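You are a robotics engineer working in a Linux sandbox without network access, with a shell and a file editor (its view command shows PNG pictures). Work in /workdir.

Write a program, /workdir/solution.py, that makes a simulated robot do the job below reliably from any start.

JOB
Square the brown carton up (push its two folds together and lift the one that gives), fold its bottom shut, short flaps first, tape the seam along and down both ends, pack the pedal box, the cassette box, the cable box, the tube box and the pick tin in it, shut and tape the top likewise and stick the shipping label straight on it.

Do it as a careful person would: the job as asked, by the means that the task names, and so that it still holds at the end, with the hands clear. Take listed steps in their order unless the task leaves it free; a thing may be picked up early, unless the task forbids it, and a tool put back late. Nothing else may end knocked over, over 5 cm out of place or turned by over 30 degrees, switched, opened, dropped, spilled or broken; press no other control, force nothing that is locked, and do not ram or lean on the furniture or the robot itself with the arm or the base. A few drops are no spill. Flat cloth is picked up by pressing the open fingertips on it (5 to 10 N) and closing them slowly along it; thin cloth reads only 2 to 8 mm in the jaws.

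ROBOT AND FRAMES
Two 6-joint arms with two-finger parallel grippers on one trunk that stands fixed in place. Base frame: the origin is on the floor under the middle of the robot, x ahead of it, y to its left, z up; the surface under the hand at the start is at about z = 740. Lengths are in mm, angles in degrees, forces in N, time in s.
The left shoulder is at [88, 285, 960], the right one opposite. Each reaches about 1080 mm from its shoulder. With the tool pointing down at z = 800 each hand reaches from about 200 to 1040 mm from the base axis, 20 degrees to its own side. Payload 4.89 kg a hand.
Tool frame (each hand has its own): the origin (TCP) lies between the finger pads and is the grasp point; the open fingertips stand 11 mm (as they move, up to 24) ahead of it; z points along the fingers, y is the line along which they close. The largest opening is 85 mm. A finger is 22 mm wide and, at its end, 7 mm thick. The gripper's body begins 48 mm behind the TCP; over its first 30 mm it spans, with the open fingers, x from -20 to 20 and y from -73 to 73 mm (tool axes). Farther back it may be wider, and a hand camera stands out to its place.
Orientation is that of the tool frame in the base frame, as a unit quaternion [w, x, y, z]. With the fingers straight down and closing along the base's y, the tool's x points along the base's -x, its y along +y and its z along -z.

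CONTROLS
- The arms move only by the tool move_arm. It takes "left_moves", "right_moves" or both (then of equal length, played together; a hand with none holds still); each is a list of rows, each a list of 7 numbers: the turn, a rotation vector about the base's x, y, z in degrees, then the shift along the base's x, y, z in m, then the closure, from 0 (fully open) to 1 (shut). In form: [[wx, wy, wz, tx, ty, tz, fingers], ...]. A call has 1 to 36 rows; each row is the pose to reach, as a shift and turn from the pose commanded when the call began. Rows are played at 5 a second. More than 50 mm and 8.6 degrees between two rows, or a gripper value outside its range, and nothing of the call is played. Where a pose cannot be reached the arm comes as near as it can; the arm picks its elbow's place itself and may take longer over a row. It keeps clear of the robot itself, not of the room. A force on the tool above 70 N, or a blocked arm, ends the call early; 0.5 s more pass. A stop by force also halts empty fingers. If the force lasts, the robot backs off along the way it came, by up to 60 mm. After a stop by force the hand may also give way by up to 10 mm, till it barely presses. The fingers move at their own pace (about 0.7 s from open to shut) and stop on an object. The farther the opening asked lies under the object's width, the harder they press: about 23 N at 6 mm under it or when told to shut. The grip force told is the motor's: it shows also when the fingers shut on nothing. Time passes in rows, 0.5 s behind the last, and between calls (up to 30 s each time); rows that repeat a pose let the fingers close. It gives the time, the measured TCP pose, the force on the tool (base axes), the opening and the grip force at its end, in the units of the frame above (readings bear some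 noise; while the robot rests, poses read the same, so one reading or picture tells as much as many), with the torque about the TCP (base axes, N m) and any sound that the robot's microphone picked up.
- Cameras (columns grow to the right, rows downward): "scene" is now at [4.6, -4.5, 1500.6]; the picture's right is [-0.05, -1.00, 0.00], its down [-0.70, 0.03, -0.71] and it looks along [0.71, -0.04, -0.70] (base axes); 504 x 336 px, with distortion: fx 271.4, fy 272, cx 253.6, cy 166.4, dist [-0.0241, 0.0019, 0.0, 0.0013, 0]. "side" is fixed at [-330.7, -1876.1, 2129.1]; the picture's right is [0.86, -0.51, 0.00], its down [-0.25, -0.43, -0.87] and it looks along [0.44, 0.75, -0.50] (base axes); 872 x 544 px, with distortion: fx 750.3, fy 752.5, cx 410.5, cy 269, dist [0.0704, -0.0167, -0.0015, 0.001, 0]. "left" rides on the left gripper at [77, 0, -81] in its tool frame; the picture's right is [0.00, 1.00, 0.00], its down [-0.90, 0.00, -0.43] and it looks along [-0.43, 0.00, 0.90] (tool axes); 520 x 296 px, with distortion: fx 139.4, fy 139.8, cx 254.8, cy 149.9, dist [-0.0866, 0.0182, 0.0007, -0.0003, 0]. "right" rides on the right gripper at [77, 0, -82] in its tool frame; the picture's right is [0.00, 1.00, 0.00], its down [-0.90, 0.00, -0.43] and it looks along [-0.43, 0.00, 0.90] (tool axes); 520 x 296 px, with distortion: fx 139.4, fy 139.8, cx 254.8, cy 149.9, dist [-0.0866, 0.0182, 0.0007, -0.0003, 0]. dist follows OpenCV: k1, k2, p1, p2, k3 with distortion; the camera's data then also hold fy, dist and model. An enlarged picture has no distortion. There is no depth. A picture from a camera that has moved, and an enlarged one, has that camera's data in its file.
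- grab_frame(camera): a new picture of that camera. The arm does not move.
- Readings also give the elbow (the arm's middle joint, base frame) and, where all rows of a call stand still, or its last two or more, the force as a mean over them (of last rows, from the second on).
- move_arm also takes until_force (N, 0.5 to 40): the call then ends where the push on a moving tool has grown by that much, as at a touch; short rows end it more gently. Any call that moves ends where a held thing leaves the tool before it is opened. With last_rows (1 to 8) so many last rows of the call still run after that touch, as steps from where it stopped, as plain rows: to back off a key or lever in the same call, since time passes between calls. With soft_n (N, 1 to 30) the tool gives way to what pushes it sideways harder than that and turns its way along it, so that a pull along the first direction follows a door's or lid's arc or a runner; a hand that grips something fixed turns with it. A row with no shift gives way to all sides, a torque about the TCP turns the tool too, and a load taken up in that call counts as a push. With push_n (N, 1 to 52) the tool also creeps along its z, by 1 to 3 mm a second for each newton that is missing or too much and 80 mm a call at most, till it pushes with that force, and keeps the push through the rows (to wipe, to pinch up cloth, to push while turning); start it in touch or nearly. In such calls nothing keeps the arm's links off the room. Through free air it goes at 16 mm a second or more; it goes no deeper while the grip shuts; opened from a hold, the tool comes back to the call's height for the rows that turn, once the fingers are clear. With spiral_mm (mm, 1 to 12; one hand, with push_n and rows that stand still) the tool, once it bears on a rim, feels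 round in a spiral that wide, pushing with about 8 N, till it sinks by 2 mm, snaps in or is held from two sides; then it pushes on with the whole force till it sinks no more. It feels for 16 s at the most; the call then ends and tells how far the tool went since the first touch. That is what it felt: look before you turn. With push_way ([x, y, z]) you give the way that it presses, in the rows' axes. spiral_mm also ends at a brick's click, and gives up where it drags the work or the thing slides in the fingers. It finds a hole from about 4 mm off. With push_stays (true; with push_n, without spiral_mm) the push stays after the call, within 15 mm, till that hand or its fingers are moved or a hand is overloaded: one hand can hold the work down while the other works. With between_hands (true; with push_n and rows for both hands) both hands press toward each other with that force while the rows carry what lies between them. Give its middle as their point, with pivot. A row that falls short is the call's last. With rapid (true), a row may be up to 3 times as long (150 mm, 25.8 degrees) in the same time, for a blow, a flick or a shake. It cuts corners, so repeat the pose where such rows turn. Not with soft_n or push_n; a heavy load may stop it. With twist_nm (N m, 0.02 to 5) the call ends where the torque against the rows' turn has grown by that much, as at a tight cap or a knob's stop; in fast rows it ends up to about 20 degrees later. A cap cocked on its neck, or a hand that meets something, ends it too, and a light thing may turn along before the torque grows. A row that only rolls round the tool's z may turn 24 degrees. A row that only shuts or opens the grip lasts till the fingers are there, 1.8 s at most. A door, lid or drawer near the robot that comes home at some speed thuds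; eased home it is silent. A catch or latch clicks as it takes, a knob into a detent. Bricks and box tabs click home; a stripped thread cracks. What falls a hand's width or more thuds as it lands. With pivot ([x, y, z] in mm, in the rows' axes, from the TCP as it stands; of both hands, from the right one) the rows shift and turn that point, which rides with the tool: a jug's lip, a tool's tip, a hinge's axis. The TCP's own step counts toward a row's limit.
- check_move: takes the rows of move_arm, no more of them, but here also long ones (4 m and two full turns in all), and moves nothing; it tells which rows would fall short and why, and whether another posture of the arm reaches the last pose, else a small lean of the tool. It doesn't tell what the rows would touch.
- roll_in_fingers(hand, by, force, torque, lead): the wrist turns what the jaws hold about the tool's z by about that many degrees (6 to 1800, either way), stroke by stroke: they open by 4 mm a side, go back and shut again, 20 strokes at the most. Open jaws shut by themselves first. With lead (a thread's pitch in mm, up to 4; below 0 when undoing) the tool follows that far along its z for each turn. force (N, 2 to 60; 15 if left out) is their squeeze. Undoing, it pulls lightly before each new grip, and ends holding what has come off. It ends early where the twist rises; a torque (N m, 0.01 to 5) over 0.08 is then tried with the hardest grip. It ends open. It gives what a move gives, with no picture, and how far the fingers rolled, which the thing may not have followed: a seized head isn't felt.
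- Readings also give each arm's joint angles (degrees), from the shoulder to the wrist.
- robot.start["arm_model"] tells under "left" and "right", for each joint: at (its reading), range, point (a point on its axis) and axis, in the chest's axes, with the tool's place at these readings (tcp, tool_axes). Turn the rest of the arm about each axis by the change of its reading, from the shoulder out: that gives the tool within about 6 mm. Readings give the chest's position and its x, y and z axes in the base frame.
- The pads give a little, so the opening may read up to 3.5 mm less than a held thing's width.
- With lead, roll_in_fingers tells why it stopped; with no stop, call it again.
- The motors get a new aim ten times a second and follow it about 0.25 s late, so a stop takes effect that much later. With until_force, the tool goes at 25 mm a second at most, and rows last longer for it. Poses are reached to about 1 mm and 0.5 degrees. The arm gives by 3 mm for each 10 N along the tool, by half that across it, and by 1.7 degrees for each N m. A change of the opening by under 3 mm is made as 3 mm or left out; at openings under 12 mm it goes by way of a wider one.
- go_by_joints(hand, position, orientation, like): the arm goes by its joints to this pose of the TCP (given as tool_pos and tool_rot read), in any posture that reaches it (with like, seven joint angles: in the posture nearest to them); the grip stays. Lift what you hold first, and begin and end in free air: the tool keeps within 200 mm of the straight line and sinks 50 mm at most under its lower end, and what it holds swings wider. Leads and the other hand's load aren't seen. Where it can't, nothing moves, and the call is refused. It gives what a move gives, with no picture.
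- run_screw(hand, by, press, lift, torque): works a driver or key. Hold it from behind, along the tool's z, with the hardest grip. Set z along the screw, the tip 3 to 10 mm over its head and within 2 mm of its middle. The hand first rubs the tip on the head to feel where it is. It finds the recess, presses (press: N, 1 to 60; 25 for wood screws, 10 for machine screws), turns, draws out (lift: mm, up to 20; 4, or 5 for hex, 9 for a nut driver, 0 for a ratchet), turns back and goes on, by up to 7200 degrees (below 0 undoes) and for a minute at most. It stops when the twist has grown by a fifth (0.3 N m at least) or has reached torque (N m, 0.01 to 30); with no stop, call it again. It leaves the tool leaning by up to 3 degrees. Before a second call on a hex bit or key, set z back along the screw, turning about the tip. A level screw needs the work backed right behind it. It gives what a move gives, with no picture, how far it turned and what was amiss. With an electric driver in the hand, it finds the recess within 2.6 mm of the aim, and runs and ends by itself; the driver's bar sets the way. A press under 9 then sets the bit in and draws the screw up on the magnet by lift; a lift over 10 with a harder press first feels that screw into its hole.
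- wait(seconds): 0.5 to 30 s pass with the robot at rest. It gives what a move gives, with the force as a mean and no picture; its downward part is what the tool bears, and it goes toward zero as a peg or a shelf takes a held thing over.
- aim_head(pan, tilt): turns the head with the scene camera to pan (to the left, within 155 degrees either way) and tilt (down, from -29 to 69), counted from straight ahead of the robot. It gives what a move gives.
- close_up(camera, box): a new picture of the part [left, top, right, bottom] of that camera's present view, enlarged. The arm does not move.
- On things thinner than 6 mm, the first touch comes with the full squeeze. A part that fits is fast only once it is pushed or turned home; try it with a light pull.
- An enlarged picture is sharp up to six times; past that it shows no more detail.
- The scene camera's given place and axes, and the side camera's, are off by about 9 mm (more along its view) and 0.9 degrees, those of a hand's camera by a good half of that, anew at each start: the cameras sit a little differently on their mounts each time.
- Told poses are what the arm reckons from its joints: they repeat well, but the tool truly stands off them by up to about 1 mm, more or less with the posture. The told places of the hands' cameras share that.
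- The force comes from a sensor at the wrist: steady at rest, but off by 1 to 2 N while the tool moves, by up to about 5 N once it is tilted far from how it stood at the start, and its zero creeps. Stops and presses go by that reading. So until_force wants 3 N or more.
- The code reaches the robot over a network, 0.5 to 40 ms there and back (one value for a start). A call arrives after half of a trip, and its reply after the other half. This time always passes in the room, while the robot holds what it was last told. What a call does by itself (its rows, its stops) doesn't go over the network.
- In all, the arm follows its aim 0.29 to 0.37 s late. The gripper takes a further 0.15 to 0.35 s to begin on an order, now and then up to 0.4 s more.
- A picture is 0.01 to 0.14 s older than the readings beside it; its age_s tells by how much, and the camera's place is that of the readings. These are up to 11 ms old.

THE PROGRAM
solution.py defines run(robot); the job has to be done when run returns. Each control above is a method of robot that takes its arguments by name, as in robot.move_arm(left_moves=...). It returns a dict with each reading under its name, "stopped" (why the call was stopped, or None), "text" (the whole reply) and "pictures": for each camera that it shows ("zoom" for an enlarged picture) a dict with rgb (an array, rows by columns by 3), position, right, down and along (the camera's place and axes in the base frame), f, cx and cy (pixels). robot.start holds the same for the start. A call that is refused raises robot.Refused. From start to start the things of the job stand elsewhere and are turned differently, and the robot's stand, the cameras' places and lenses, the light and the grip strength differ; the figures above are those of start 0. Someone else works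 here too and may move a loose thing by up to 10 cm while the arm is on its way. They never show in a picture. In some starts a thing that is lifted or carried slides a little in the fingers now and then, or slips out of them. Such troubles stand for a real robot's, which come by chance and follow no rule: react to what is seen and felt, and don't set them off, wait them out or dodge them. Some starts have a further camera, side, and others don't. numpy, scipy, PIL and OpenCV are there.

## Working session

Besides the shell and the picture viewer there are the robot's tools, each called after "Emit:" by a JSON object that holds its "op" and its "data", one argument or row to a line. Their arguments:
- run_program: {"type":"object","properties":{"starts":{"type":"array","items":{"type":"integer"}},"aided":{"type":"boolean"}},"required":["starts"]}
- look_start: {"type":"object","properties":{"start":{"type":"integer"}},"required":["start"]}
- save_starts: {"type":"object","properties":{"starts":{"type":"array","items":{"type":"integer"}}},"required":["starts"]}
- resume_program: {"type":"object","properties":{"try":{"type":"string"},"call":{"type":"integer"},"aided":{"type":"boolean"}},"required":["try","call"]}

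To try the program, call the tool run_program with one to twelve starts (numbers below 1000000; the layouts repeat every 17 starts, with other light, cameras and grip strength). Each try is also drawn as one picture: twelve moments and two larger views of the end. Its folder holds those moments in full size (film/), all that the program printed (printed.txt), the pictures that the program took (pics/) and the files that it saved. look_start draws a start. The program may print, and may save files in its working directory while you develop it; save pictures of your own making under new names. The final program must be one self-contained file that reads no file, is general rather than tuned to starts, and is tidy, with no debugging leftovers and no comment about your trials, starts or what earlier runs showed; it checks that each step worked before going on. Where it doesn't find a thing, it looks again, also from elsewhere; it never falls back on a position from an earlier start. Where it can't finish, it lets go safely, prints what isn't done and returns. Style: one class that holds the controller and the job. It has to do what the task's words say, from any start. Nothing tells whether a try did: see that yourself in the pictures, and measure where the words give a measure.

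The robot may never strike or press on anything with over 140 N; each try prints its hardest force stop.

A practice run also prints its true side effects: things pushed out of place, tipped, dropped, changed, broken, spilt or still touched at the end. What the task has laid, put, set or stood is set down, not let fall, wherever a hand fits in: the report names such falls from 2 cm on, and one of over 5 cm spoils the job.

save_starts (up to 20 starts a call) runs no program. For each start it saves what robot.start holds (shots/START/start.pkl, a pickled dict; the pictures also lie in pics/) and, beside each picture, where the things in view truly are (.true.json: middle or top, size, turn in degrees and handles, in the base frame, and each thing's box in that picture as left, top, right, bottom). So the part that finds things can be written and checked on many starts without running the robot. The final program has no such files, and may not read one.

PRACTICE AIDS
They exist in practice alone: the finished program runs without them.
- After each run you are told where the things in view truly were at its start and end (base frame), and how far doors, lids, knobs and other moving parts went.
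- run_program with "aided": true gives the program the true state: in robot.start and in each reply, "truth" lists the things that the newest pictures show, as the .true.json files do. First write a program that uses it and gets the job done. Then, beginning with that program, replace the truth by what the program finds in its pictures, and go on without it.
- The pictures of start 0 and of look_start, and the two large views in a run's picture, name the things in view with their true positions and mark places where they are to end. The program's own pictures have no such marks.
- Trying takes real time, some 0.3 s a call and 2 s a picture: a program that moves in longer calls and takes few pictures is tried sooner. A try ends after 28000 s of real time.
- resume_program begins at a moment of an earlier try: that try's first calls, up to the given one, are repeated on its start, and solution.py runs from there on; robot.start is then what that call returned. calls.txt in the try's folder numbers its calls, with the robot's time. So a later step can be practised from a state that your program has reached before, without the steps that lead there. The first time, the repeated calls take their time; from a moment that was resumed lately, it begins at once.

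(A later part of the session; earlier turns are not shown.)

Emit:
{"op": "run_program", "data": {
  "starts": [70,71,72,73,74,75,76,77,78,79],
  "aided": true
}}

```text
start 70: the program ran to its end; ended at 769 s after 469 calls; force stops 0; side effects: none; picture: runs/097_start70/film.png
truly, at the start (base frame, mm): brown carton middle [759.0, 91.0, 742.0], turned -72.0 degrees; pedal box middle [907.0, 403.0, 764.0], turned -99.0 degrees; brown carton inside top [716.0, 77.0, 818.0], turned -72.0 degrees; cassette box middle [819.0, 421.0, 780.0], turned -104.0 degrees; cable box middle [728.0, 450.0, 759.0], turned -98.0 degrees; tube box middle [855.0, 299.0, 762.0], turned -14.0 degrees; pick tin middle [719.0, 335.0, 755.0], turned -8.0 degrees; shipping label middle [805.0, -429.0, 815.0], turned -99.0 degrees; brown carton back bottom flap middle [722.0, -79.0, 751.0], turned to 0.0 degrees (shut 90.0, open 0.0); brown carton front bottom flap middle [674.0, 63.0, 742.0], turned to 0.0 degrees (shut 90.0, open 0.0); red tape gun middle [786.0, -229.0, 769.0], turned -11.0 degrees; brown carton left bottom flap middle [667.0, 98.0, 748.0], turned to 0.0 degrees (shut 90.0, open 0.0); brown carton back wall middle [806.0, -51.0, 751.0], turned to 178.0 degrees (shut 90.0, open 0.0); white order tray middle [806.0, 383.0, 746.0], turned -102.0 degrees; brown carton left wall middle [748.0, 124.0, 748.0], turned to 2.0 degrees (shut 90.0, open 0.0)
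truly, at the end (base frame, mm): brown carton middle [768.0, 71.0, 792.0], turned -42.0 degrees; pedal box middle [676.0, 58.0, 767.0], turned -133.0 degrees; brown carton inside top [717.0, 14.0, 748.0], turned -42.0 degrees; cassette box middle [781.0, -38.0, 783.0], turned -131.0 degrees; cable box middle [743.0, 5.0, 761.0], turned -131.0 degrees; tube box middle [674.0, 58.0, 805.0], turned 48.0 degrees; pick tin middle [740.0, 0.0, 787.0], turned 49.0 degrees; shipping label middle [686.0, -7.0, 845.0], turned 48.0 degrees; label feeder middle [804.0, -428.0, 777.0], turned -99.0 degrees; white order tray middle [806.0, 383.0, 746.0], turned -102.0 degrees
truly, parts that move: brown carton back bottom flap turns from 90 (shut) to 0 (open) degrees: 0 at the start, 0 to 90.3 on the way, 90 at the end; brown carton front bottom flap turns from 90 (shut) to 0 (open) degrees: 0 at the start, -1.2 to 90.3 on the way, 90 at the end; brown carton left bottom flap turns from 90 (shut) to 0 (open) degrees: 0 at the start, 0 to 98.9 on the way, 89.7 at the end; brown carton back wall turns from 90 (shut) to 0 (open) degrees: 178 at the start, 88.8 to 178 on the way, 92.5 at the end; brown carton left wall turns from 90 (shut) to 0 (open) degrees: 2 at the start, 2 to 91.2 on the way, 87.5 at the end; brown carton left top flap turns from 90 (shut) to 0 (open) degrees: 0 at the start, 0 to 97.7 on the way, 89.9 at the end; brown carton front top flap turns from 90 (shut) to 0 (open) degrees: 0 at the start, 0 to 90.3 on the way, 90.2 at the end; brown carton right bottom flap turns from 90 (shut) to 0 (open) degrees: -0 at the start, -0 to 98.2 on the way, 89.7 at the end
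[64] t=46 MISS flat carton (708,-24,-0.1) 0.05
[76] t=65 MISS flat carton (716,134,5.2) 0.29
[469] t=768 ALL DONE

start 71: the program ran to its end; ended at 816 s after 494 calls; force stops 0; side effects: none; picture: runs/097_start71/film.png
truly, at the start (base frame, mm): brown carton middle [777.0, 44.0, 742.0], turned -92.0 degrees; pedal box middle [839.0, 334.0, 764.0], turned -88.0 degrees; brown carton inside top [732.0, 46.0, 818.0], turned -92.0 degrees; cassette box middle [749.0, 335.0, 780.0], turned -93.0 degrees; cable box middle [654.0, 346.0, 759.0], turned -87.0 degrees; tube box middle [808.0, 222.0, 762.0], turned -3.0 degrees; pick tin middle [668.0, 231.0, 755.0], turned 3.0 degrees; shipping label middle [872.0, -531.0, 815.0], turned -81.0 degrees; brown carton back bottom flap middle [682.0, -102.0, 751.0], turned to 0.0 degrees (shut 90.0, open 0.0); red tape gun middle [739.0, -324.0, 769.0], turned 14.0 degrees; brown carton back wall middle [771.0, -106.0, 751.0], turned to 178.0 degrees (shut 90.0, open 0.0); white order tray middle [744.0, 295.0, 746.0], turned -91.0 degrees; brown carton front bottom flap middle [688.0, 48.0, 742.0], turned to 0.0 degrees (shut 90.0, open 0.0); brown carton back top flap middle [859.0, -109.0, 751.0], turned to 0.0 degrees (shut 90.0, open 0.0); brown carton left bottom flap middle [693.0, 83.0, 748.0], turned to 0.0 degrees (shut 90.0, open 0.0)
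truly, at the end (base frame, mm): brown carton middle [758.0, 46.0, 792.0], turned -42.0 degrees; pedal box middle [666.0, 32.0, 767.0], turned 49.0 degrees; brown carton inside top [707.0, -11.0, 748.0], turned -42.0 degrees; cassette box middle [774.0, -63.0, 783.0], turned -132.0 degrees; cable box middle [733.0, -22.0, 761.0], turned 48.0 degrees; tube box middle [668.0, 35.0, 805.0], turned 48.0 degrees; pick tin middle [734.0, -22.0, 787.0], turned 49.0 degrees; shipping label middle [678.0, -34.0, 845.0], turned 49.0 degrees; label feeder middle [871.0, -531.0, 777.0], turned -81.0 degrees; red tape gun middle [738.0, -322.0, 769.0], turned 14.0 degrees; white order tray middle [744.0, 295.0, 746.0], turned -91.0 degrees
truly, parts that move: brown carton back bottom flap turns from 90 (shut) to 0 (open) degrees: 0 at the start, 0 to 90.3 on the way, 90 at the end; brown carton back wall turns from 90 (shut) to 0 (open) degrees: 178 at the start, 87.6 to 178 on the way, 92.5 at the end; brown carton front bottom flap turns from 90 (shut) to 0 (open) degrees: 0 at the start, -1.2 to 90.3 on the way, 90 at the end; brown carton back top flap turns from 90 (shut) to 0 (open) degrees: 0 at the start, -38.2 to 90.3 on the way, 90.2 at the end; brown carton left bottom flap turns from 90 (shut) to 0 (open) degrees: 0 at the start, 0 to 98.9 on the way, 89.7 at the end; brown carton left wall turns from 90 (shut) to 0 (open) degrees: 2 at the start, 2 to 92.4 on the way, 87.5 at the end; brown carton left top flap turns from 90 (shut) to 0 (open) degrees: 0 at the start, 0 to 98.4 on the way, 89.9 at the end; brown carton front top flap turns from 90 (shut) to 0 (open) degrees: 0 at the start, 0 to 90.3 on the way, 90.2 at the end
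[92] STOP stopped in row 3 (right hand): the held thing left the tool; the commanded pose is now the measured one
[494] t=816 ALL DONE

start 72: the program ran to its end; ended at 941 s after 561 calls; force stops 0; side effects: none; picture: runs/097_start72/film.png
truly, at the start (base frame, mm): brown carton middle [621.0, -77.0, 742.0], turned -19.0 degrees; pedal box middle [507.0, 300.0, 764.0], turned 84.0 degrees; brown carton inside top [606.0, -119.0, 818.0], turned -19.0 degrees; cassette box middle [596.0, 286.0, 780.0], turned 79.0 degrees; cable box middle [688.0, 262.0, 759.0], turned 85.0 degrees; tube box middle [554.0, 406.0, 762.0], turned 169.0 degrees; pick tin middle [691.0, 378.0, 755.0], turned 175.0 degrees; shipping label middle [645.0, -586.0, 815.0], turned -71.0 degrees; white order tray middle [607.0, 325.0, 746.0], turned 81.0 degrees; brown carton left bottom flap middle [559.0, -146.0, 748.0], turned to 0.0 degrees (shut 90.0, open 0.0); brown carton front bottom flap middle [591.0, -161.0, 742.0], turned to 0.0 degrees (shut 90.0, open 0.0); brown carton left wall middle [587.0, -66.0, 748.0], turned to 2.0 degrees (shut 90.0, open 0.0); brown carton back bottom flap middle [733.0, -211.0, 751.0], turned to 0.0 degrees (shut 90.0, open 0.0); red tape gun middle [652.0, -394.0, 769.0], turned -1.0 degrees; brown carton back wall middle [762.0, -127.0, 751.0], turned to 178.0 degrees (shut 90.0, open 0.0); brown carton left top flap middle [615.0, 15.0, 748.0], turned to 0.0 degrees (shut 90.0, open 0.0)
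truly, at the end (base frame, mm): brown carton middle [757.0, 47.0, 792.0], turned -40.0 degrees; pedal box middle [666.0, 29.0, 767.0], turned 51.0 degrees; brown carton inside top [707.0, -12.0, 748.0], turned -40.0 degrees; cassette box middle [773.0, -61.0, 783.0], turned 51.0 degrees; cable box middle [666.0, 30.0, 802.0], turned -129.0 degrees; tube box middle [732.0, -28.0, 764.0], turned -129.0 degrees; pick tin middle [731.0, -23.0, 793.0], turned -130.0 degrees; shipping label middle [681.0, -37.0, 845.0], turned 50.0 degrees; label feeder middle [645.0, -585.0, 777.0], turned -71.0 degrees; red tape gun middle [651.0, -394.0, 769.0], turned -1.0 degrees; white order tray middle [607.0, 325.0, 746.0], turned 81.0 degrees
truly, parts that move: brown carton left bottom flap turns from 90 (shut) to 0 (open) degrees: 0 at the start, 0 to 98.7 on the way, 89.7 at the end; brown carton front bottom flap turns from 90 (shut) to 0 (open) degrees: 0 at the start, 0 to 90.3 on the way, 90 at the end; brown carton left wall turns from 90 (shut) to 0 (open) degrees: 2 at the start, 2 to 91.7 on the way, 88.6 at the end; brown carton back bottom flap turns from 90 (shut) to 0 (open) degrees: 0 at the start, 0 to 90.3 on the way, 90 at the end; brown carton back wall turns from 90 (shut) to 0 (open) degrees: 178 at the start, 88.3 to 178 on the way, 91.4 at the end; brown carton left top flap turns from 90 (shut) to 0 (open) degrees: 0 at the start, 0 to 98.4 on the way, 89.9 at the end; brown carton front top flap turns from 90 (shut) to 0 (open) degrees: 0 at the start, -0.3 to 90.3 on the way, 90.2 at the end; brown carton right bottom flap turns from 90 (shut) to 0 (open) degrees: -0 at the start, -0.1 to 98.6 on the way, 89.7 at the end
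[10] t=6 MISS pedal box
Trying again: the cable box is not in the fingers.
[561] t=940 ALL DONE

start 73: the program ran to its end; ended at 761 s after 452 calls; force stops 0; side effects: none; picture: runs/097_start73/film.png
truly, at the start (base frame, mm): pedal box middle [720.0, 401.0, 764.0], turned -78.0 degrees; brown carton inside top [582.0, 0.0, 818.0], turned -80.0 degrees; cassette box middle [631.0, 388.0, 780.0], turned -83.0 degrees; cable box middle [535.0, 383.0, 759.0], turned -77.0 degrees; tube box middle [707.0, 286.0, 762.0], turned 7.0 degrees; pick tin middle [568.0, 272.0, 755.0], turned 13.0 degrees; shipping label middle [686.0, -529.0, 815.0], turned -109.0 degrees; brown carton back wall middle [654.0, -139.0, 751.0], turned to 178.0 degrees (shut 90.0, open 0.0); brown carton right wall middle [660.0, -174.0, 744.0], turned to 2.0 degrees (shut 90.0, open 0.0); white order tray middle [632.0, 347.0, 746.0], turned -81.0 degrees; brown carton back bottom flap middle [566.0, -155.0, 751.0], turned to 0.0 degrees (shut 90.0, open 0.0); brown carton right bottom flap middle [576.0, -189.0, 744.0], turned to -0.0 degrees (shut 90.0, open 0.0); brown carton back top flap middle [741.0, -123.0, 751.0], turned to 0.0 degrees (shut 90.0, open 0.0); red tape gun middle [649.0, -335.0, 769.0], turned -14.0 degrees; brown carton front bottom flap middle [539.0, -8.0, 742.0], turned to 0.0 degrees (shut 90.0, open 0.0); brown carton left wall middle [620.0, 43.0, 748.0], turned to 2.0 degrees (shut 90.0, open 0.0)
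truly, at the end (base frame, mm): brown carton middle [758.0, 45.0, 792.0], turned -40.0 degrees; pedal box middle [667.0, 28.0, 767.0], turned 51.0 degrees; brown carton inside top [709.0, -14.0, 748.0], turned -40.0 degrees; cassette box middle [775.0, -61.0, 783.0], turned 51.0 degrees; cable box middle [735.0, -18.0, 761.0], turned 50.0 degrees; tube box middle [668.0, 32.0, 805.0], turned 50.0 degrees; pick tin middle [735.0, -23.0, 787.0], turned 51.0 degrees; shipping label middle [679.0, -36.0, 845.0], turned 51.0 degrees; label feeder middle [684.0, -528.0, 777.0], turned -108.0 degrees; red tape gun middle [650.0, -336.0, 769.0], turned -14.0 degrees; white order tray middle [632.0, 347.0, 746.0], turned -81.0 degrees
truly, parts that move: brown carton back wall turns from 90 (shut) to 0 (open) degrees: 178 at the start, 88.5 to 178 on the way, 91.7 at the end; brown carton right wall turns from 90 (shut) to 0 (open) degrees: 2 at the start, 2 to 91.5 on the way, 88.3 at the end; brown carton back bottom flap turns from 90 (shut) to 0 (open) degrees: 0 at the start, 0 to 90.3 on the way, 90 at the end; brown carton right bottom flap turns from 90 (shut) to 0 (open) degrees: -0 at the start, -0 to 97.9 on the way, 89.7 at the end; brown carton back top flap turns from 90 (shut) to 0 (open) degrees: 0 at the start, -38.3 to 90.3 on the way, 90.2 at the end; brown carton front bottom flap turns from 90 (shut) to 0 (open) degrees: 0 at the start, -1.3 to 90.3 on the way, 90 at the end; brown carton left wall turns from 90 (shut) to 0 (open) degrees: 2 at the start, 2 to 91.5 on the way, 88.3 at the end; brown carton left bottom flap turns from 90 (shut) to 0 (open) degrees: 0 at the start, 0 to 98.6 on the way, 89.7 at the end
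[64] t=48 MISS flat carton (637,-66,11.8) 0.37
[452] t=761 ALL DONE

start 74: the program ran to its end; ended at 817 s after 490 calls; force stops 0; side effects: none; picture: runs/097_start74/film.png
truly, at the start (base frame, mm): brown carton middle [644.0, 69.0, 742.0], turned -71.0 degrees; pedal box middle [823.0, 439.0, 764.0], turned -84.0 degrees; brown carton inside top [602.0, 55.0, 818.0], turned -71.0 degrees; cassette box middle [733.0, 435.0, 780.0], turned -89.0 degrees; cable box middle [637.0, 440.0, 759.0], turned -83.0 degrees; tube box middle [798.0, 326.0, 762.0], turned 1.0 degrees; pick tin middle [658.0, 326.0, 755.0], turned 7.0 degrees; shipping label middle [697.0, -521.0, 815.0], turned -63.0 degrees; brown carton back bottom flap middle [608.0, -102.0, 751.0], turned to 0.0 degrees (shut 90.0, open 0.0); brown carton back wall middle [692.0, -73.0, 751.0], turned to 178.0 degrees (shut 90.0, open 0.0); brown carton back top flap middle [776.0, -45.0, 751.0], turned to 0.0 degrees (shut 90.0, open 0.0); brown carton front bottom flap middle [560.0, 40.0, 742.0], turned to 0.0 degrees (shut 90.0, open 0.0); brown carton left bottom flap middle [552.0, 75.0, 748.0], turned to 0.0 degrees (shut 90.0, open 0.0); brown carton left wall middle [633.0, 102.0, 748.0], turned to 2.0 degrees (shut 90.0, open 0.0); red tape gun middle [682.0, -308.0, 769.0], turned 7.0 degrees; brown carton front top flap middle [728.0, 97.0, 742.0], turned to 0.0 degrees (shut 90.0, open 0.0)
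truly, at the end (base frame, mm): brown carton middle [758.0, 44.0, 792.0], turned -42.0 degrees; pedal box middle [665.0, 29.0, 767.0], turned 48.0 degrees; brown carton inside top [707.0, -13.0, 748.0], turned -42.0 degrees; cassette box middle [774.0, -66.0, 783.0], turned -133.0 degrees; cable box middle [735.0, -22.0, 761.0], turned 49.0 degrees; tube box middle [666.0, 33.0, 805.0], turned 48.0 degrees; pick tin middle [735.0, -26.0, 787.0], turned 49.0 degrees; shipping label middle [677.0, -35.0, 845.0], turned 49.0 degrees; label feeder middle [686.0, -526.0, 777.0], turned -62.0 degrees; white order tray middle [730.0, 395.0, 746.0], turned -87.0 degrees; red tape gun middle [682.0, -306.0, 769.0], turned 7.0 degrees
truly, parts that move: brown carton back bottom flap turns from 90 (shut) to 0 (open) degrees: 0 at the start, 0 to 90.3 on the way, 90 at the end; brown carton back wall turns from 90 (shut) to 0 (open) degrees: 178 at the start, 86.9 to 178 on the way, 92.4 at the end; brown carton back top flap turns from 90 (shut) to 0 (open) degrees: 0 at the start, -38.1 to 90.3 on the way, 90.2 at the end; brown carton front bottom flap turns from 90 (shut) to 0 (open) degrees: 0 at the start, 0 to 90.3 on the way, 90 at the end; brown carton left bottom flap turns from 90 (shut) to 0 (open) degrees: 0 at the start, 0 to 98.2 on the way, 89.7 at the end; brown carton left wall turns from 90 (shut) to 0 (open) degrees: 2 at the start, 2 to 93.1 on the way, 87.6 at the end; brown carton front top flap turns from 90 (shut) to 0 (open) degrees: 0 at the start, -0.1 to 90.3 on the way, 90.2 at the end; brown carton left top flap turns from 90 (shut) to 0 (open) degrees: 0 at the start, 0 to 98.3 on the way, 89.9 at the end
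[64] t=47 MISS flat carton (666,-2,20.1) 0.34
[490] t=817 ALL DONE

start 75: the program ran to its end; ended at 840 s after 517 calls; force stops 0; side effects: none; picture: runs/097_start75/film.png
truly, at the start (base frame, mm): brown carton middle [688.0, 13.0, 742.0], turned -89.0 degrees; pedal box middle [796.0, 305.0, 764.0], turned -90.0 degrees; brown carton inside top [644.0, 12.0, 818.0], turned -89.0 degrees; cassette box middle [706.0, 309.0, 780.0], turned -95.0 degrees; cable box middle [612.0, 323.0, 759.0], turned -89.0 degrees; tube box middle [761.0, 194.0, 762.0], turned -5.0 degrees; pick tin middle [621.0, 208.0, 755.0], turned 1.0 degrees; shipping label middle [786.0, -491.0, 815.0], turned -91.0 degrees; red tape gun middle [668.0, -316.0, 769.0], turned -2.0 degrees; brown carton back wall middle [691.0, -137.0, 751.0], turned to 178.0 degrees (shut 90.0, open 0.0); brown carton back top flap middle [780.0, -135.0, 751.0], turned to 0.0 degrees (shut 90.0, open 0.0); brown carton back bottom flap middle [602.0, -139.0, 751.0], turned to 0.0 degrees (shut 90.0, open 0.0); label feeder middle [789.0, -491.0, 777.0], turned -91.0 degrees; white order tray middle [699.0, 269.0, 746.0], turned -93.0 degrees; brown carton front top flap middle [777.0, 14.0, 742.0], turned to 0.0 degrees (shut 90.0, open 0.0); brown carton front bottom flap middle [599.0, 11.0, 742.0], turned to 0.0 degrees (shut 90.0, open 0.0)
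truly, at the end (base frame, mm): brown carton middle [760.0, 46.0, 792.0], turned -42.0 degrees; pedal box middle [667.0, 34.0, 767.0], turned -132.0 degrees; brown carton inside top [708.0, -11.0, 748.0], turned -42.0 degrees; cassette box middle [774.0, -63.0, 783.0], turned -132.0 degrees; cable box middle [730.0, -21.0, 761.0], turned 49.0 degrees; tube box middle [665.0, 38.0, 805.0], turned 48.0 degrees; pick tin middle [734.0, -22.0, 787.0], turned 48.0 degrees; shipping label middle [681.0, -33.0, 845.0], turned 48.0 degrees; label feeder middle [785.0, -491.0, 777.0], turned -91.0 degrees; red tape gun middle [668.0, -342.0, 769.0], turned -2.0 degrees; white order tray middle [699.0, 269.0, 746.0], turned -93.0 degrees
truly, parts that move: brown carton back wall turns from 90 (shut) to 0 (open) degrees: 178 at the start, 88.3 to 178 on the way, 92.3 at the end; brown carton back top flap turns from 90 (shut) to 0 (open) degrees: 0 at the start, -38.4 to 90.3 on the way, 90.2 at the end; brown carton back bottom flap turns from 90 (shut) to 0 (open) degrees: 0 at the start, 0 to 90.3 on the way, 90 at the end; brown carton front top flap turns from 90 (shut) to 0 (open) degrees: 0 at the start, 0 to 90.3 on the way, 90.2 at the end; brown carton front bottom flap turns from 90 (shut) to 0 (open) degrees: 0 at the start, -1.2 to 90.3 on the way, 90 at the end; brown carton left bottom flap turns from 90 (shut) to 0 (open) degrees: 0 at the start, 0 to 99.2 on the way, 89.7 at the end; brown carton left wall turns from 90 (shut) to 0 (open) degrees: 2 at the start, 2 to 91.7 on the way, 87.7 at the end; brown carton left top flap turns from 90 (shut) to 0 (open) degrees: 0 at the start, 0 to 97.8 on the way, 89.9 at the end
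[88] t=81 MISS flat carton (667,-28,-89.8) 0.12
[517] t=840 ALL DONE

start 76: the program ran to its end; ended at 940 s after 558 calls; force stops 0; side effects: none; picture: runs/097_start76/film.png
truly, at the start (base frame, mm): brown carton middle [754.0, -3.0, 742.0], turned 9.0 degrees; pedal box middle [934.0, 326.0, 764.0], turned -105.0 degrees; brown carton inside top [761.0, -47.0, 818.0], turned 9.0 degrees; cassette box middle [848.0, 353.0, 780.0], turned -110.0 degrees; cable box middle [761.0, 392.0, 759.0], turned -104.0 degrees; tube box middle [871.0, 228.0, 762.0], turned -20.0 degrees; pick tin middle [740.0, 278.0, 755.0], turned -14.0 degrees; shipping label middle [787.0, -559.0, 815.0], turned -115.0 degrees; white order tray middle [831.0, 317.0, 746.0], turned -108.0 degrees; brown carton left top flap middle [706.0, 76.0, 748.0], turned to 0.0 degrees (shut 90.0, open 0.0); brown carton front top flap middle [740.0, 85.0, 742.0], turned to 0.0 degrees (shut 90.0, open 0.0); brown carton left bottom flap middle [732.0, -92.0, 748.0], turned to 0.0 degrees (shut 90.0, open 0.0); brown carton left wall middle [719.0, -8.0, 748.0], turned to 2.0 degrees (shut 90.0, open 0.0); brown carton front bottom flap middle [767.0, -90.0, 742.0], turned to 0.0 degrees (shut 90.0, open 0.0); brown carton back top flap middle [889.0, 108.0, 751.0], turned to 0.0 degrees (shut 90.0, open 0.0)
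truly, at the end (base frame, mm): brown carton middle [768.0, 30.0, 792.0], turned -41.0 degrees; pedal box middle [675.0, 16.0, 767.0], turned -130.0 degrees; brown carton inside top [718.0, -28.0, 748.0], turned -41.0 degrees; cassette box middle [782.0, -78.0, 783.0], turned -131.0 degrees; cable box middle [744.0, -36.0, 761.0], turned -130.0 degrees; tube box middle [673.0, 20.0, 805.0], turned 49.0 degrees; pick tin middle [740.0, -42.0, 787.0], turned 50.0 degrees; shipping label middle [685.0, -52.0, 845.0], turned 49.0 degrees; label feeder middle [786.0, -559.0, 777.0], turned -115.0 degrees; red tape gun middle [785.0, -366.0, 769.0], turned -8.0 degrees
truly, parts that move: brown carton left top flap turns from 90 (shut) to 0 (open) degrees: 0 at the start, 0 to 97.3 on the way, 89.9 at the end; brown carton front top flap turns from 90 (shut) to 0 (open) degrees: 0 at the start, 0 to 90.3 on the way, 90.2 at the end; brown carton left bottom flap turns from 90 (shut) to 0 (open) degrees: 0 at the start, 0 to 98.9 on the way, 89.7 at the end; brown carton left wall turns from 90 (shut) to 0 (open) degrees: 2 at the start, 2 to 91.4 on the way, 88.3 at the end; brown carton front bottom flap turns from 90 (shut) to 0 (open) degrees: 0 at the start, -1.3 to 90.3 on the way, 90 at the end; brown carton back top flap turns from 90 (shut) to 0 (open) degrees: 0 at the start, -38.3 to 90.3 on the way, 90.2 at the end; brown carton back wall turns from 90 (shut) to 0 (open) degrees: 178 at the start, 88.6 to 178 on the way, 91.7 at the end; brown carton right top flap turns from 90 (shut) to 0 (open) degrees: -0 at the start, -0 to 97.9 on the way, 89.9 at the end
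[87] t=90 MISS flat carton (717,90,5.5) 0.20
[369] STOP stopped in row 6 (left hand): the held thing left the tool; the commanded pose is now the measured one
[369] t=595 SLIP (pick tin) ([738.1 276.4 198.6]) since 1.80
Trying again: the pick tin slipped out of the fingers.
[558] t=940 ALL DONE

start 77: the program ran to its end; ended at 758 s after 467 calls; force stops 0; side effects: none; picture: runs/097_start77/film.png
truly, at the start (base frame, mm): brown carton middle [781.0, 174.0, 742.0], turned -97.0 degrees; pedal box middle [681.0, 445.0, 764.0], turned 91.0 degrees; brown carton inside top [737.0, 179.0, 818.0], turned -97.0 degrees; cassette box middle [771.0, 442.0, 780.0], turned 86.0 degrees; cable box middle [865.0, 428.0, 759.0], turned 92.0 degrees; tube box middle [715.0, 556.0, 762.0], turned 176.0 degrees; pick tin middle [855.0, 543.0, 755.0], turned -178.0 degrees; shipping label middle [838.0, -374.0, 815.0], turned -67.0 degrees; brown carton back bottom flap middle [674.0, 36.0, 751.0], turned to 0.0 degrees (shut 90.0, open 0.0); brown carton back wall middle [762.0, 25.0, 751.0], turned to 178.0 degrees (shut 90.0, open 0.0); brown carton front bottom flap middle [693.0, 185.0, 742.0], turned to 0.0 degrees (shut 90.0, open 0.0); brown carton left bottom flap middle [701.0, 219.0, 748.0], turned to 0.0 degrees (shut 90.0, open 0.0); brown carton back top flap middle [851.0, 14.0, 751.0], turned to 0.0 degrees (shut 90.0, open 0.0); red tape gun middle [786.0, -184.0, 769.0], turned -6.0 degrees; brown carton left wall middle [785.0, 209.0, 748.0], turned to 2.0 degrees (shut 90.0, open 0.0); white order tray middle [777.0, 482.0, 746.0], turned 88.0 degrees
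truly, at the end (base frame, mm): brown carton middle [771.0, 69.0, 792.0], turned -43.0 degrees; pedal box middle [682.0, 60.0, 767.0], turned -132.0 degrees; brown carton inside top [719.0, 13.0, 748.0], turned -43.0 degrees; cassette box middle [789.0, -37.0, 783.0], turned 47.0 degrees; cable box middle [752.0, 6.0, 761.0], turned -131.0 degrees; tube box middle [681.0, 60.0, 805.0], turned -132.0 degrees; pick tin middle [750.0, 3.0, 787.0], turned -131.0 degrees; shipping label middle [689.0, -10.0, 845.0], turned 47.0 degrees; white order tray middle [777.0, 482.0, 746.0], turned 88.0 degrees; label feeder middle [837.0, -374.0, 777.0], turned -66.0 degrees
truly, parts that move: brown carton back bottom flap turns from 90 (shut) to 0 (open) degrees: 0 at the start, 0 to 90.3 on the way, 90 at the end; brown carton back wall turns from 90 (shut) to 0 (open) degrees: 178 at the start, 85.1 to 178 on the way, 91.8 at the end; brown carton front bottom flap turns from 90 (shut) to 0 (open) degrees: 0 at the start, 0 to 90.3 on the way, 90 at the end; brown carton left bottom flap turns from 90 (shut) to 0 (open) degrees: 0 at the start, 0 to 99.1 on the way, 89.7 at the end; brown carton back top flap turns from 90 (shut) to 0 (open) degrees: 0 at the start, -38.3 to 90.3 on the way, 90.2 at the end; brown carton left wall turns from 90 (shut) to 0 (open) degrees: 2 at the start, 2 to 94.9 on the way, 88.2 at the end; brown carton left top flap turns from 90 (shut) to 0 (open) degrees: 0 at the start, 0 to 97.7 on the way, 89.9 at the end; brown carton front top flap turns from 90 (shut) to 0 (open) degrees: 0 at the start, 0 to 90.3 on the way, 90.2 at the end
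[467] t=758 ALL DONE

start 78: the program ran to its end; ended at 917 s after 551 calls; force stops 0; side effects: none; picture: runs/097_start78/film.png
truly, at the start (base frame, mm): pedal box middle [840.0, 415.0, 764.0], turned -89.0 degrees; brown carton inside top [676.0, 97.0, 818.0], turned -70.0 degrees; cassette box middle [750.0, 418.0, 780.0], turned -94.0 degrees; cable box middle [656.0, 432.0, 759.0], turned -88.0 degrees; tube box middle [806.0, 304.0, 762.0], turned -4.0 degrees; pick tin middle [667.0, 316.0, 755.0], turned 2.0 degrees; shipping label middle [764.0, -434.0, 815.0], turned -76.0 degrees; brown carton back bottom flap middle [685.0, -59.0, 751.0], turned to 0.0 degrees (shut 90.0, open 0.0); brown carton right bottom flap middle [701.0, -90.0, 744.0], turned to -0.0 degrees (shut 90.0, open 0.0); white order tray middle [744.0, 378.0, 746.0], turned -92.0 degrees; red tape gun middle [754.0, -241.0, 769.0], turned 1.0 degrees; brown carton front bottom flap middle [635.0, 82.0, 742.0], turned to 0.0 degrees (shut 90.0, open 0.0); brown carton back wall middle [769.0, -29.0, 751.0], turned to 178.0 degrees (shut 90.0, open 0.0); brown carton left bottom flap middle [626.0, 117.0, 748.0], turned to 0.0 degrees (shut 90.0, open 0.0); brown carton left wall middle [706.0, 146.0, 748.0], turned to 2.0 degrees (shut 90.0, open 0.0); brown carton left top flap middle [786.0, 174.0, 748.0], turned to 0.0 degrees (shut 90.0, open 0.0)
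truly, at the end (base frame, mm): brown carton middle [754.0, 51.0, 792.0], turned -42.0 degrees; pedal box middle [661.0, 35.0, 767.0], turned 48.0 degrees; brown carton inside top [703.0, -6.0, 748.0], turned -42.0 degrees; cassette box middle [768.0, -57.0, 783.0], turned -131.0 degrees; cable box middle [663.0, 36.0, 802.0], turned -132.0 degrees; tube box middle [708.0, 1.0, 761.0], turned 48.0 degrees; pick tin middle [709.0, -5.0, 790.0], turned 48.0 degrees; shipping label middle [673.0, -29.0, 845.0], turned 49.0 degrees; label feeder middle [752.0, -437.0, 777.0], turned -75.0 degrees; white order tray middle [744.0, 378.0, 746.0], turned -92.0 degrees
truly, parts that move: brown carton back bottom flap turns from 90 (shut) to 0 (open) degrees: 0 at the start, 0 to 90.3 on the way, 90 at the end; brown carton right bottom flap turns from 90 (shut) to 0 (open) degrees: -0 at the start, -0 to 98.5 on the way, 89.7 at the end; brown carton front bottom flap turns from 90 (shut) to 0 (open) degrees: 0 at the start, 0 to 90.3 on the way, 90 at the end; brown carton back wall turns from 90 (shut) to 0 (open) degrees: 178 at the start, 87.7 to 178 on the way, 92.3 at the end; brown carton left bottom flap turns from 90 (shut) to 0 (open) degrees: 0 at the start, 0 to 98.2 on the way, 89.7 at the end; brown carton left wall turns from 90 (shut) to 0 (open) degrees: 2 at the start, 2 to 92.3 on the way, 87.7 at the end; brown carton left top flap turns from 90 (shut) to 0 (open) degrees: 0 at the start, 0 to 98.2 on the way, 89.9 at the end; brown carton back top flap turns from 90 (shut) to 0 (open) degrees: 0 at the start, -38.1 to 90.3 on the way, 90.2 at the end
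[65] t=48 MISS flat carton (744,42,19.9) 0.40
[104] STOP stopped in row 3 (right hand): the held thing left the tool; the commanded pose is now the measured one
Trying again: the cable box is not in the fingers.
[551] t=917 ALL DONE

start 79: the program ran to its end; ended at 902 s after 533 calls; force stops 0; side effects: none; picture: runs/097_start79/film.png
truly, at the start (base frame, mm): pedal box middle [713.0, 258.0, 764.0], turned 94.0 degrees; brown carton inside top [720.0, -25.0, 818.0], turned -62.0 degrees; cassette box middle [803.0, 259.0, 780.0], turned 89.0 degrees; cable box middle [898.0, 250.0, 759.0], turned 95.0 degrees; tube box middle [742.0, 370.0, 762.0], turned 179.0 degrees; pick tin middle [882.0, 364.0, 755.0], turned -175.0 degrees; shipping label middle [916.0, -549.0, 815.0], turned -75.0 degrees; brown carton back bottom flap middle [751.0, -179.0, 751.0], turned to 0.0 degrees (shut 90.0, open 0.0); brown carton front bottom flap middle [681.0, -46.0, 742.0], turned to 0.0 degrees (shut 90.0, open 0.0); brown carton right bottom flap middle [771.0, -208.0, 744.0], turned to -0.0 degrees (shut 90.0, open 0.0); brown carton left bottom flap middle [668.0, -13.0, 748.0], turned to 0.0 degrees (shut 90.0, open 0.0); brown carton back wall middle [830.0, -137.0, 751.0], turned to 178.0 degrees (shut 90.0, open 0.0); brown carton right wall middle [846.0, -168.0, 744.0], turned to 2.0 degrees (shut 90.0, open 0.0); red tape gun middle [791.0, -371.0, 769.0], turned 3.0 degrees; brown carton left wall middle [743.0, 27.0, 748.0], turned to 2.0 degrees (shut 90.0, open 0.0); brown carton back top flap middle [908.0, -95.0, 751.0], turned to 0.0 degrees (shut 90.0, open 0.0)
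truly, at the end (base frame, mm): brown carton middle [767.0, 42.0, 792.0], turned -42.0 degrees; pedal box middle [676.0, 27.0, 767.0], turned -132.0 degrees; brown carton inside top [716.0, -16.0, 748.0], turned -42.0 degrees; cassette box middle [783.0, -68.0, 783.0], turned 48.0 degrees; cable box middle [742.0, -27.0, 761.0], turned -131.0 degrees; tube box middle [678.0, 27.0, 805.0], turned -131.0 degrees; pick tin middle [742.0, -31.0, 787.0], turned -131.0 degrees; shipping label middle [689.0, -38.0, 845.0], turned 49.0 degrees; red tape gun middle [789.0, -370.0, 769.0], turned 2.0 degrees; label feeder middle [914.0, -549.0, 777.0], turned -75.0 degrees
truly, parts that move: brown carton back bottom flap turns from 90 (shut) to 0 (open) degrees: 0 at the start, 0 to 90.3 on the way, 90 at the end; brown carton front bottom flap turns from 90 (shut) to 0 (open) degrees: 0 at the start, -0.9 to 90.3 on the way, 90 at the end; brown carton right bottom flap turns from 90 (shut) to 0 (open) degrees: -0 at the start, -0 to 97.8 on the way, 89.7 at the end; brown carton left bottom flap turns from 90 (shut) to 0 (open) degrees: 0 at the start, 0 to 98.7 on the way, 89.7 at the end; brown carton back wall turns from 90 (shut) to 0 (open) degrees: 178 at the start, 87.3 to 178 on the way, 92.5 at the end; brown carton right wall turns from 90 (shut) to 0 (open) degrees: 2 at the start, 2 to 92.7 on the way, 87.5 at the end; brown carton left wall turns from 90 (shut) to 0 (open) degrees: 2 at the start, 2 to 92.7 on the way, 87.5 at the end; brown carton back top flap turns from 90 (shut) to 0 (open) degrees: 0 at the start, -37.8 to 90.3 on the way, 90.2 at the end
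[65] t=50 MISS flat carton (792,-69,29.8) 0.38
[437] STOP stopped in row 27 (right hand): the held thing left the tool; the commanded pose is now the measured one
[437] t=729 SLIP (tape gun) ([ 801.3 -284.1  230.1]) since 67.8
Trying again: the tape gun slipped out of the fingers.
[451] t=745 lies 0 0.85 [959. -60.  25.] -39 [   0.    0. -100.] err [-0.  3. -4.] [-1. -4. -2.]
[453] t=752 grip slant 24.0
[474] t=802 lies 1 0.93 [ 702. -335.   29.] -15 [  0.   3. 100.] err [ 0. -0. -0.] [ 2. -0. -0.]
[533] t=902 ALL DONE
```

```bash
cd /workdir; grep -H "Trying again\|Giving up\|MISS tape\|MISS label\|MISS carton" runs/0[6-9]*/printed.txt | grep -v "066_start40\|nowhere" | cut -d/ -f2- | sed 's/printed.txt://' | cut -c1-130 | tail -60
```

```text
069_start40/Trying again: the pedal box does not go down into the carton.
069_start40/Trying again: emulated drop of cassette box.
069_start40/Trying again: emulated drop of cable box.
069_start40/Trying again: the fingers do not get round the cable box.
069_start40/Trying again: the fingers do not get round the cable box.
069_start40/Trying again: emulated drop of tube box.
069_start40/Trying again: the tube box does not go down into the carton.
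069_start40/Trying again: the tube box does not go down into the carton.
069_start40/Trying again: emulated drop of pick tin.
069_start40/Trying again: the pick tin does not lie well in the carton.
069_start40/Trying again: the pick tin does not go down into the carton.
072_start45/Trying again: the tube box is not in the fingers.
072_start46/Trying again: the tape gun slipped out of the fingers.
072_start49/Trying again: the cable box slipped out of the fingers.
076_start51/Trying again: the tape gun slipped out of the fingers.
076_start51/Trying again: the fingers do not get round the tape gun's handle.
076_start51/Trying again: the fingers do not get round the tape gun's handle.
076_start51/Giving up: the fingers do not get round the tape gun's handle. Not done: tape the bottom; turn the carton upright; pac
076_start54/Trying again: the fingers do not get round the cable box.
076_start55/Trying again: stopped in row 19 (left hand): the arm was blocked (forearm on something outside); the commanded pose is
076_start56/Trying again: the tape gun slipped out of the fingers.
076_start56/Trying again: the fingers do not get round the tape gun's handle.
076_start56/Trying again: the fingers do not get round the tape gun's handle.
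076_start56/Giving up: the fingers do not get round the tape gun's handle. Not done: tape the top; stick the label on.
083_start45/[78] t=307 MISS tape gun
084_start45/Trying again: the tape gun cannot be set right.
084_start45/Trying again: the tape gun cannot be set right.
086_start45/Trying again: a pose is out of reach.
091_start46/[500] t=910 MISS carton (676,82,20.1) 0.34
091_start46/[502] t=910 MISS carton (653,87,43.1) 0.24
091_start46/[504] t=910 MISS carton (666,134,42.1) 0.36
091_start46/[506] t=910 MISS carton (438,-163,22.1) 0.47
091_start46/[508] t=910 MISS carton (812,200,21.4) 0.45
092_start51/Trying again: the pedal box slipped out of the fingers.
092_start55/Trying again: the tube box does not lie well in the carton.
092_start56/Trying again: the pedal box slipped out of the fingers.
092_start56/Trying again: the fingers do not get round the cable box.
092_start57/[124] t=165 MISS tape gun
092_start57/[127] t=170 MISS tape gun
092_start57/Trying again: the tape gun's handle is not in the fingers.
092_start57/Trying again: the tape gun's handle is not in the fingers.
092_start57/[173] t=258 MISS tape gun (410,40,-117.3) 0.35
092_start57/[177] t=263 MISS tape gun
092_start57/Trying again: the tape gun does not stay in its place.
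092_start57/Trying again: the tape gun does not stay in its place.
092_start57/Trying again: the tape gun does not stay in its place.
092_start58/Trying again: stopped in row 21 (right hand): the force on the tool passed its limit at 94 N (the readings are from af
092_start58/Trying again: the tube box does not lie well in the carton.
095_start65/Trying again: the cameras do not agree.
095_start65/Trying again: the cameras do not agree.
096_start64/Trying again: the pick tin is not in the fingers.
096_start67/Trying again: the cable box slipped out of the fingers.
096_start67/Trying again: the pick tin slipped out of the fingers.
096_start69/Trying again: the cable box is not in the fingers.
096_start69/Trying again: a pose is out of reach.
096_start69/Trying again: the pick tin slipped out of the fingers.
097_start72/Trying again: the cable box is not in the fingers.
097_start76/Trying again: the pick tin slipped out of the fingers.
097_start78/Trying again: the cable box is not in the fingers.
097_start79/Trying again: the tape gun slipped out of the fingers.
```

```bash
cd /workdir && cat > tmp/moved.py <<'EOF'
import glob,re,numpy as np
for f in sorted(glob.glob('/workdir/runs/0[6-9]*/notes.txt')):
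    last={}; out=[]
    for l in open(f):
        m=re.match(r'\[(\d+)\] t=(\d+) glance ([a-z ]+) \((-?\d+),(-?\d+),([-\d.]+)\) ([\d.]+)',l)
        if m and float(m[7])>.7 and m[3] not in('flat carton',):
            p=np.array([float(m[4]),float(m[5])]); k=m[3]
            if k in last and np.linalg.norm(p-last[k])>30: out.append(f"{k}@{m[1]}:{np.linalg.norm(p-last[k]):.0f}")
            last[k]=p
    if out: print(f.split('/')[3],out)
EOF
python3 tmp/moved.py
```

```text
066_start40 ['tape gun@45:34', 'label@46:38', 'tape gun@128:53', 'tape gun@187:53']
066_start43 ['tape gun@140:64', 'tape gun@165:64', 'tape gun@173:48', 'tape gun@190:44']
066_start48 ['carton@252:64']
069_start40 ['carton@14:41', 'carton@29:40']
072_start43 ['cassette box@255:31', 'cable box@282:35', 'tube box@309:34', 'pick tin@336:35', 'tape gun@386:33']
072_start45 ['tape gun@148:60', 'tape gun@212:57', 'tape gun@464:57', 'tape gun@528:56']
072_start46 ['tape gun@145:48', 'tape gun@209:47', 'tape gun@425:50', 'tape gun@438:36', 'tape gun@447:35', 'tape gun@510:49']
072_start47 ['tape gun@134:57', 'tape gun@200:55', 'tape gun@416:56', 'tape gun@479:55']
083_start45 ['tape gun@13:56']
084_start45 ['tape gun@10:60', 'tape gun@38:35', 'tape gun@47:91', 'tape gun@59:60']
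085_start45 ['tape gun@10:60', 'tape gun@49:80', 'tape gun@61:58', 'tape gun@130:59', 'tape gun@155:61']
086_start45 ['tape gun@10:61', 'tape gun@105:54', 'tape gun@117:60', 'tape gun@239:53', 'tape gun@251:59']
088_start45 ['tape gun@10:59', 'tape gun@35:70', 'tape gun@44:81', 'tape gun@56:57']
089_start46 ['tape gun@10:47', 'tape gun@67:44', 'tape gun@79:48', 'tape gun@159:43', 'tape gun@171:48']
090_start45 ['tape gun@10:60', 'tape gun@67:55', 'tape gun@79:58', 'tape gun@193:53', 'tape gun@205:58', 'tape gun@297:55', 'tape gun@309:62', 'tape gun@383:55']
091_start46 ['tape gun@10:47', 'tape gun@129:41', 'tape gun@141:47', 'tape gun@258:43', 'tape gun@270:50', 'tape gun@361:39', 'carton@381:44', 'tape gun@397:48', 'tape gun@495:46']
092_start55 ['tape gun@141:58', 'tape gun@204:57']
092_start57 ['tape gun@122:218', 'tape gun@138:60', 'tape gun@141:46', 'tape gun@143:39', 'tape gun@148:44', 'tape gun@163:43', 'tape gun@165:38', 'tape gun@170:49', 'tape gun@175:193', 'tape gun@191:231', 'tape gun@224:38', 'tape gun@248:40']
092_start58 ['tape gun@161:33', 'tape gun@223:31']
095_start61 ['tape gun@47:31', 'label@48:36', 'pedal box@255:36']
095_start62 ['tape gun@143:57', 'tape gun@202:56']
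095_start63 ['tape gun@142:49', 'tape gun@203:47']
095_start64 ['tape gun@135:58', 'tape gun@195:53']
095_start67 ['tape gun@47:46', 'label@48:50', 'pedal box@250:48']
096_start61 ['tape gun@47:31', 'label@48:36', 'pedal box@250:37', 'cassette box@277:34', 'cable box@304:33', 'tube box@331:34', 'pick tin@358:31']
096_start62 ['tape gun@147:61', 'tape gun@210:60', 'tape gun@421:57', 'tape gun@481:56']
096_start63 ['tape gun@144:49', 'tape gun@204:47', 'tape gun@415:48', 'tape gun@478:47']
096_start64 ['tape gun@133:57', 'tape gun@193:54', 'tape gun@469:57', 'tape gun@529:55']
096_start67 ['tape gun@47:46', 'label@48:51', 'pedal box@231:49', 'cassette box@258:43', 'cable box@285:39', 'tube box@360:44', 'pick tin@387:36']
096_start69 ['tape gun@47:32', 'label@48:38', 'tape gun@132:35', 'tape gun@193:33', 'tape gun@499:34', 'tape gun@562:32']
097_start71 ['tape gun@135:79', 'tape gun@197:77', 'tape gun@399:78', 'tape gun@459:76']
097_start72 ['tape gun@48:31', 'label@49:36', 'tape gun@144:56', 'tape gun@206:55', 'tape gun@459:57', 'tape gun@526:55']
097_start74 ['tape gun@131:54', 'tape gun@192:52', 'tape gun@394:54', 'tape gun@455:52']
097_start75 ['tape gun@155:38', 'tape gun@216:37', 'tape gun@418:38', 'tape gun@482:37']
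097_start76 ['tape gun@47:39', 'label@48:39', 'pedal box@259:34', 'cassette box@285:31', 'tube box@337:34', 'pick tin@363:32']
097_start77 ['label@48:32']
097_start79 ['tape gun@132:60', 'tape gun@193:59', 'tape gun@395:60', 'tape gun@486:54']
```

```bash
cd /workdir && sed -n 183,326p src/1_head.py
```

```text
def line(start, end, spacing=4.0):
    start, end = vec(*start), vec(*end)
    return np.linspace(start, end, max(2, int(np.linalg.norm(end - start) / spacing)))


def outline(half_x, half_y, spacing):
    corners = [(half_x, half_y, 0), (-half_x, half_y, 0), (-half_x, -half_y, 0), (half_x, -half_y, 0)]
    return np.vstack([line(corners[i - 1], corners[i], spacing) for i in range(4)])


def ring(radius):
    return np.array([(radius * cos(angle), radius * sin(angle), 0) for angle in range(0, 360, 6)])


def climb(score, start, steps, halvings=4):
    """The nearest peak of a score, by a pattern search."""
    best, steps = vec(*start), vec(*steps)
    top = score(best)
    for _ in range(halvings + 1):
        for _ in range(30):
            trials = [best + sign * step for step in np.diag(steps) for sign in (1, -1)]
            scores = [score(trial) for trial in trials]
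            if max(scores) <= top:
                break
            best, top = trials[int(np.argmax(scores))], max(scores)
        steps = steps / 2
    return best, top


# ------------------------------------------------------------------ poses in the carton's own frame

def on_fold(hand, y, z, lean=15.0):
    """Shut fingers that lean outward, with their inner edge at a fold of the flat carton."""
    return tips_at(vec(0, SIDE[hand] * y, z), rot(X, -SIDE[hand] * lean) @ down(), SHUT, (0, -7 * SIDE[hand]))


def on_end_wall(hand, level, pitch, gap):
    """Open fingertips on an end wall; at pitch 0 the hand comes from above, at -90 from the robot."""
    R = rot(Y, pitch) @ rot(X, -30 * SIDE[hand]) @ down(-90 * SIDE[hand])
    return tips_at(vec(0, SIDE[hand] * gap, level), R, OPEN, (-11, 0))


def holding(hand, hold):
    """A hand's pose in a hold on the carton, in the base frame."""
    return placed(Place(vec(hold.x, hold.y, 0), hold.yaw), on_end_wall(hand, hold.level, hold.pitch, hold.gap))


def on_flap(hinge, outward, angle, radius):
    """A point on the outer face of a flap that is folded in by an angle, and the way into that face."""
    inward = -outward * cos(angle) - Z * sin(angle)
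    return hinge + (Z * cos(angle) - outward * sin(angle)) * radius - inward * CARD, inward


def rolling_on_flap(hinge, outward, angle, radius, R, opening, depth):
    """Fingertips that roll on a flap from one corner to the other as it folds, and so do not drag the carton."""
    point, inward = on_flap(hinge, outward, angle, radius)
    along = Z * cos(angle) - outward * sin(angle)
    roll = 11 * np.sign(R[:, 2] @ along) * (1 - abs(R[:, 2] @ inward))
    return touching(point - along * roll + inward * depth, inward, R, opening)


def on_seam(top, height, opening=40):
    """Two fingertips, one on each long flap."""
    return tips_at(vec(0, 40, top + height), rot(X, -25) @ down(-90), opening, (11, 0))


def beside_seam(top, height):
    """Spread fingers on the far long flap, clear of the tape gun's way."""
    return touching(vec(52, 45, top + height), -Z, rot(Z, 20) @ rot(Y, 55) @ down(), 65)


def gun_grip(slide=(0, 0, 0, 0)):
    """The hand on the tape gun's handle, in the gun's frame; pitched so that the handle bears on the palm.

    The gun may have slid between the pads, by a shift of its hub and a pitch about it.
    """
    x, _, z, pitch = slide
    return Pose(GUN_HUB + rot(Y, -pitch) @ (vec(45 - x, 0, 2 - z) - GUN_HUB), rot(Y, -48 - pitch) @ down(180))


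def wrist_slack(gun):
    """How far the gun points to the right of the arm that takes it; near zero the wrist is at its stop."""
    grip = placed(gun, gun_grip())
    wrist = grip.p - grip.R[:, 2] * WRIST_BACK - SHOULDER[RIGHT]
    return wrap(heading_of(wrist) - np.degrees(np.arcsin(WRIST_ASIDE / np.hypot(*wrist[:2]))) - gun.yaw)


def within_wrist_range(gun):
    """The gun's place, turned about its head as far as the wrist needs it."""
    places = (Place(at(gun, X * 180) - rot(Z, gun.yaw - turn) @ X * 180, gun.yaw - turn) for turn in range(180))
    return next(place for place in places if wrist_slack(place) > 14)


def poking(point):
    """The right hand's shut fingers on a point, leaning away from the arm as far as it needs to reach there."""
    outward = (point - SHOULDER[RIGHT]) * vec(1, 1, 0)
    lean = np.interp(np.linalg.norm(outward), (800, 1050), (0, 45))
    return touching(point, -Z, rot(Z, heading_of(outward)) @ rot(Y, -lean) @ down(90))


def swinging_way(gun, goal, lean, facing):
    """Poses that take the fallen gun by its handle's end, so that it hangs nose down, and lay it down upright."""
    flipped, end = gun.R[2, 2] < 0, gun.p - gun.R[:, 0] * 26 - Z * 4
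    first, last = (wrap(yaw + facing - 20) + 20 - facing for yaw in (heading_of(gun.R[:, 0]), goal.yaw + 180 * flipped))

    def astride(point, yaw, back):
        return tips_at(point, rot(Z, yaw) @ rot(Y, -back) @ down(facing), 22)._replace(opening=8)

    def aloft(point, yaw, back, height=370):
        pose = astride(point, yaw, back)
        return pose._replace(p=reachable(RIGHT, pose.p, height, pose.R))

    def laying(angle):
        back = min(1, angle / 65) * 38 - 48 if flipped else 48
        return astride(at(goal, (-25 + 285 * (1 - cos(angle)), 0, 268 * sin(angle) + 2)), last, back)

    ahead = rot(Z, first) @ X
    return [astride(end, first, lean), aloft(end + ahead * 25, first, lean, 150),
            aloft(end + ahead * 70, first, lean, 270), aloft(vec(end[0], min(end[1], -250), 0), first, lean),
            aloft(goal.p, first, 48),
            *(aloft(goal.p, yaw, 22) for yaw in np.linspace(first, last, 5)),
            shifted(laying(65), rot(Z, goal.yaw) @ vec(-60, 0, 50)), *map(laying, (65, 50, 35, 20, 8, 0))]


def with_roller_at(grip, y, z, lean):
    """The hand that has the gun's roller over the seam, its handle leaning the way that the tape runs."""
    axes = rot(X, -lean) @ np.column_stack([-Z, -Y, -X])
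    return Pose(vec(0, y, z) + axes @ (grip.p - GUN_ROLLER), axes @ grip.R)


def carrying_way(grip, gun, carton):
    """Poses that take the gun from over its place, clear of the label's feeder, to the carton's far end."""
    lifted = shifted(placed(gun, grip), Z * 140)._replace(opening=8)
    high, low = (placed(carton, with_roller_at(grip, -190, z, -5))._replace(opening=8) for z in (150, 70))
    return [lifted, between(lifted, high, 0.55), low]


def pinching(heading, pitch):
    """Fingers that point along a heading, pitched down, and close on a level sheet."""
    return rot(Z, heading) @ rot(Y, pitch) @ np.column_stack([Y, Z, X])
```

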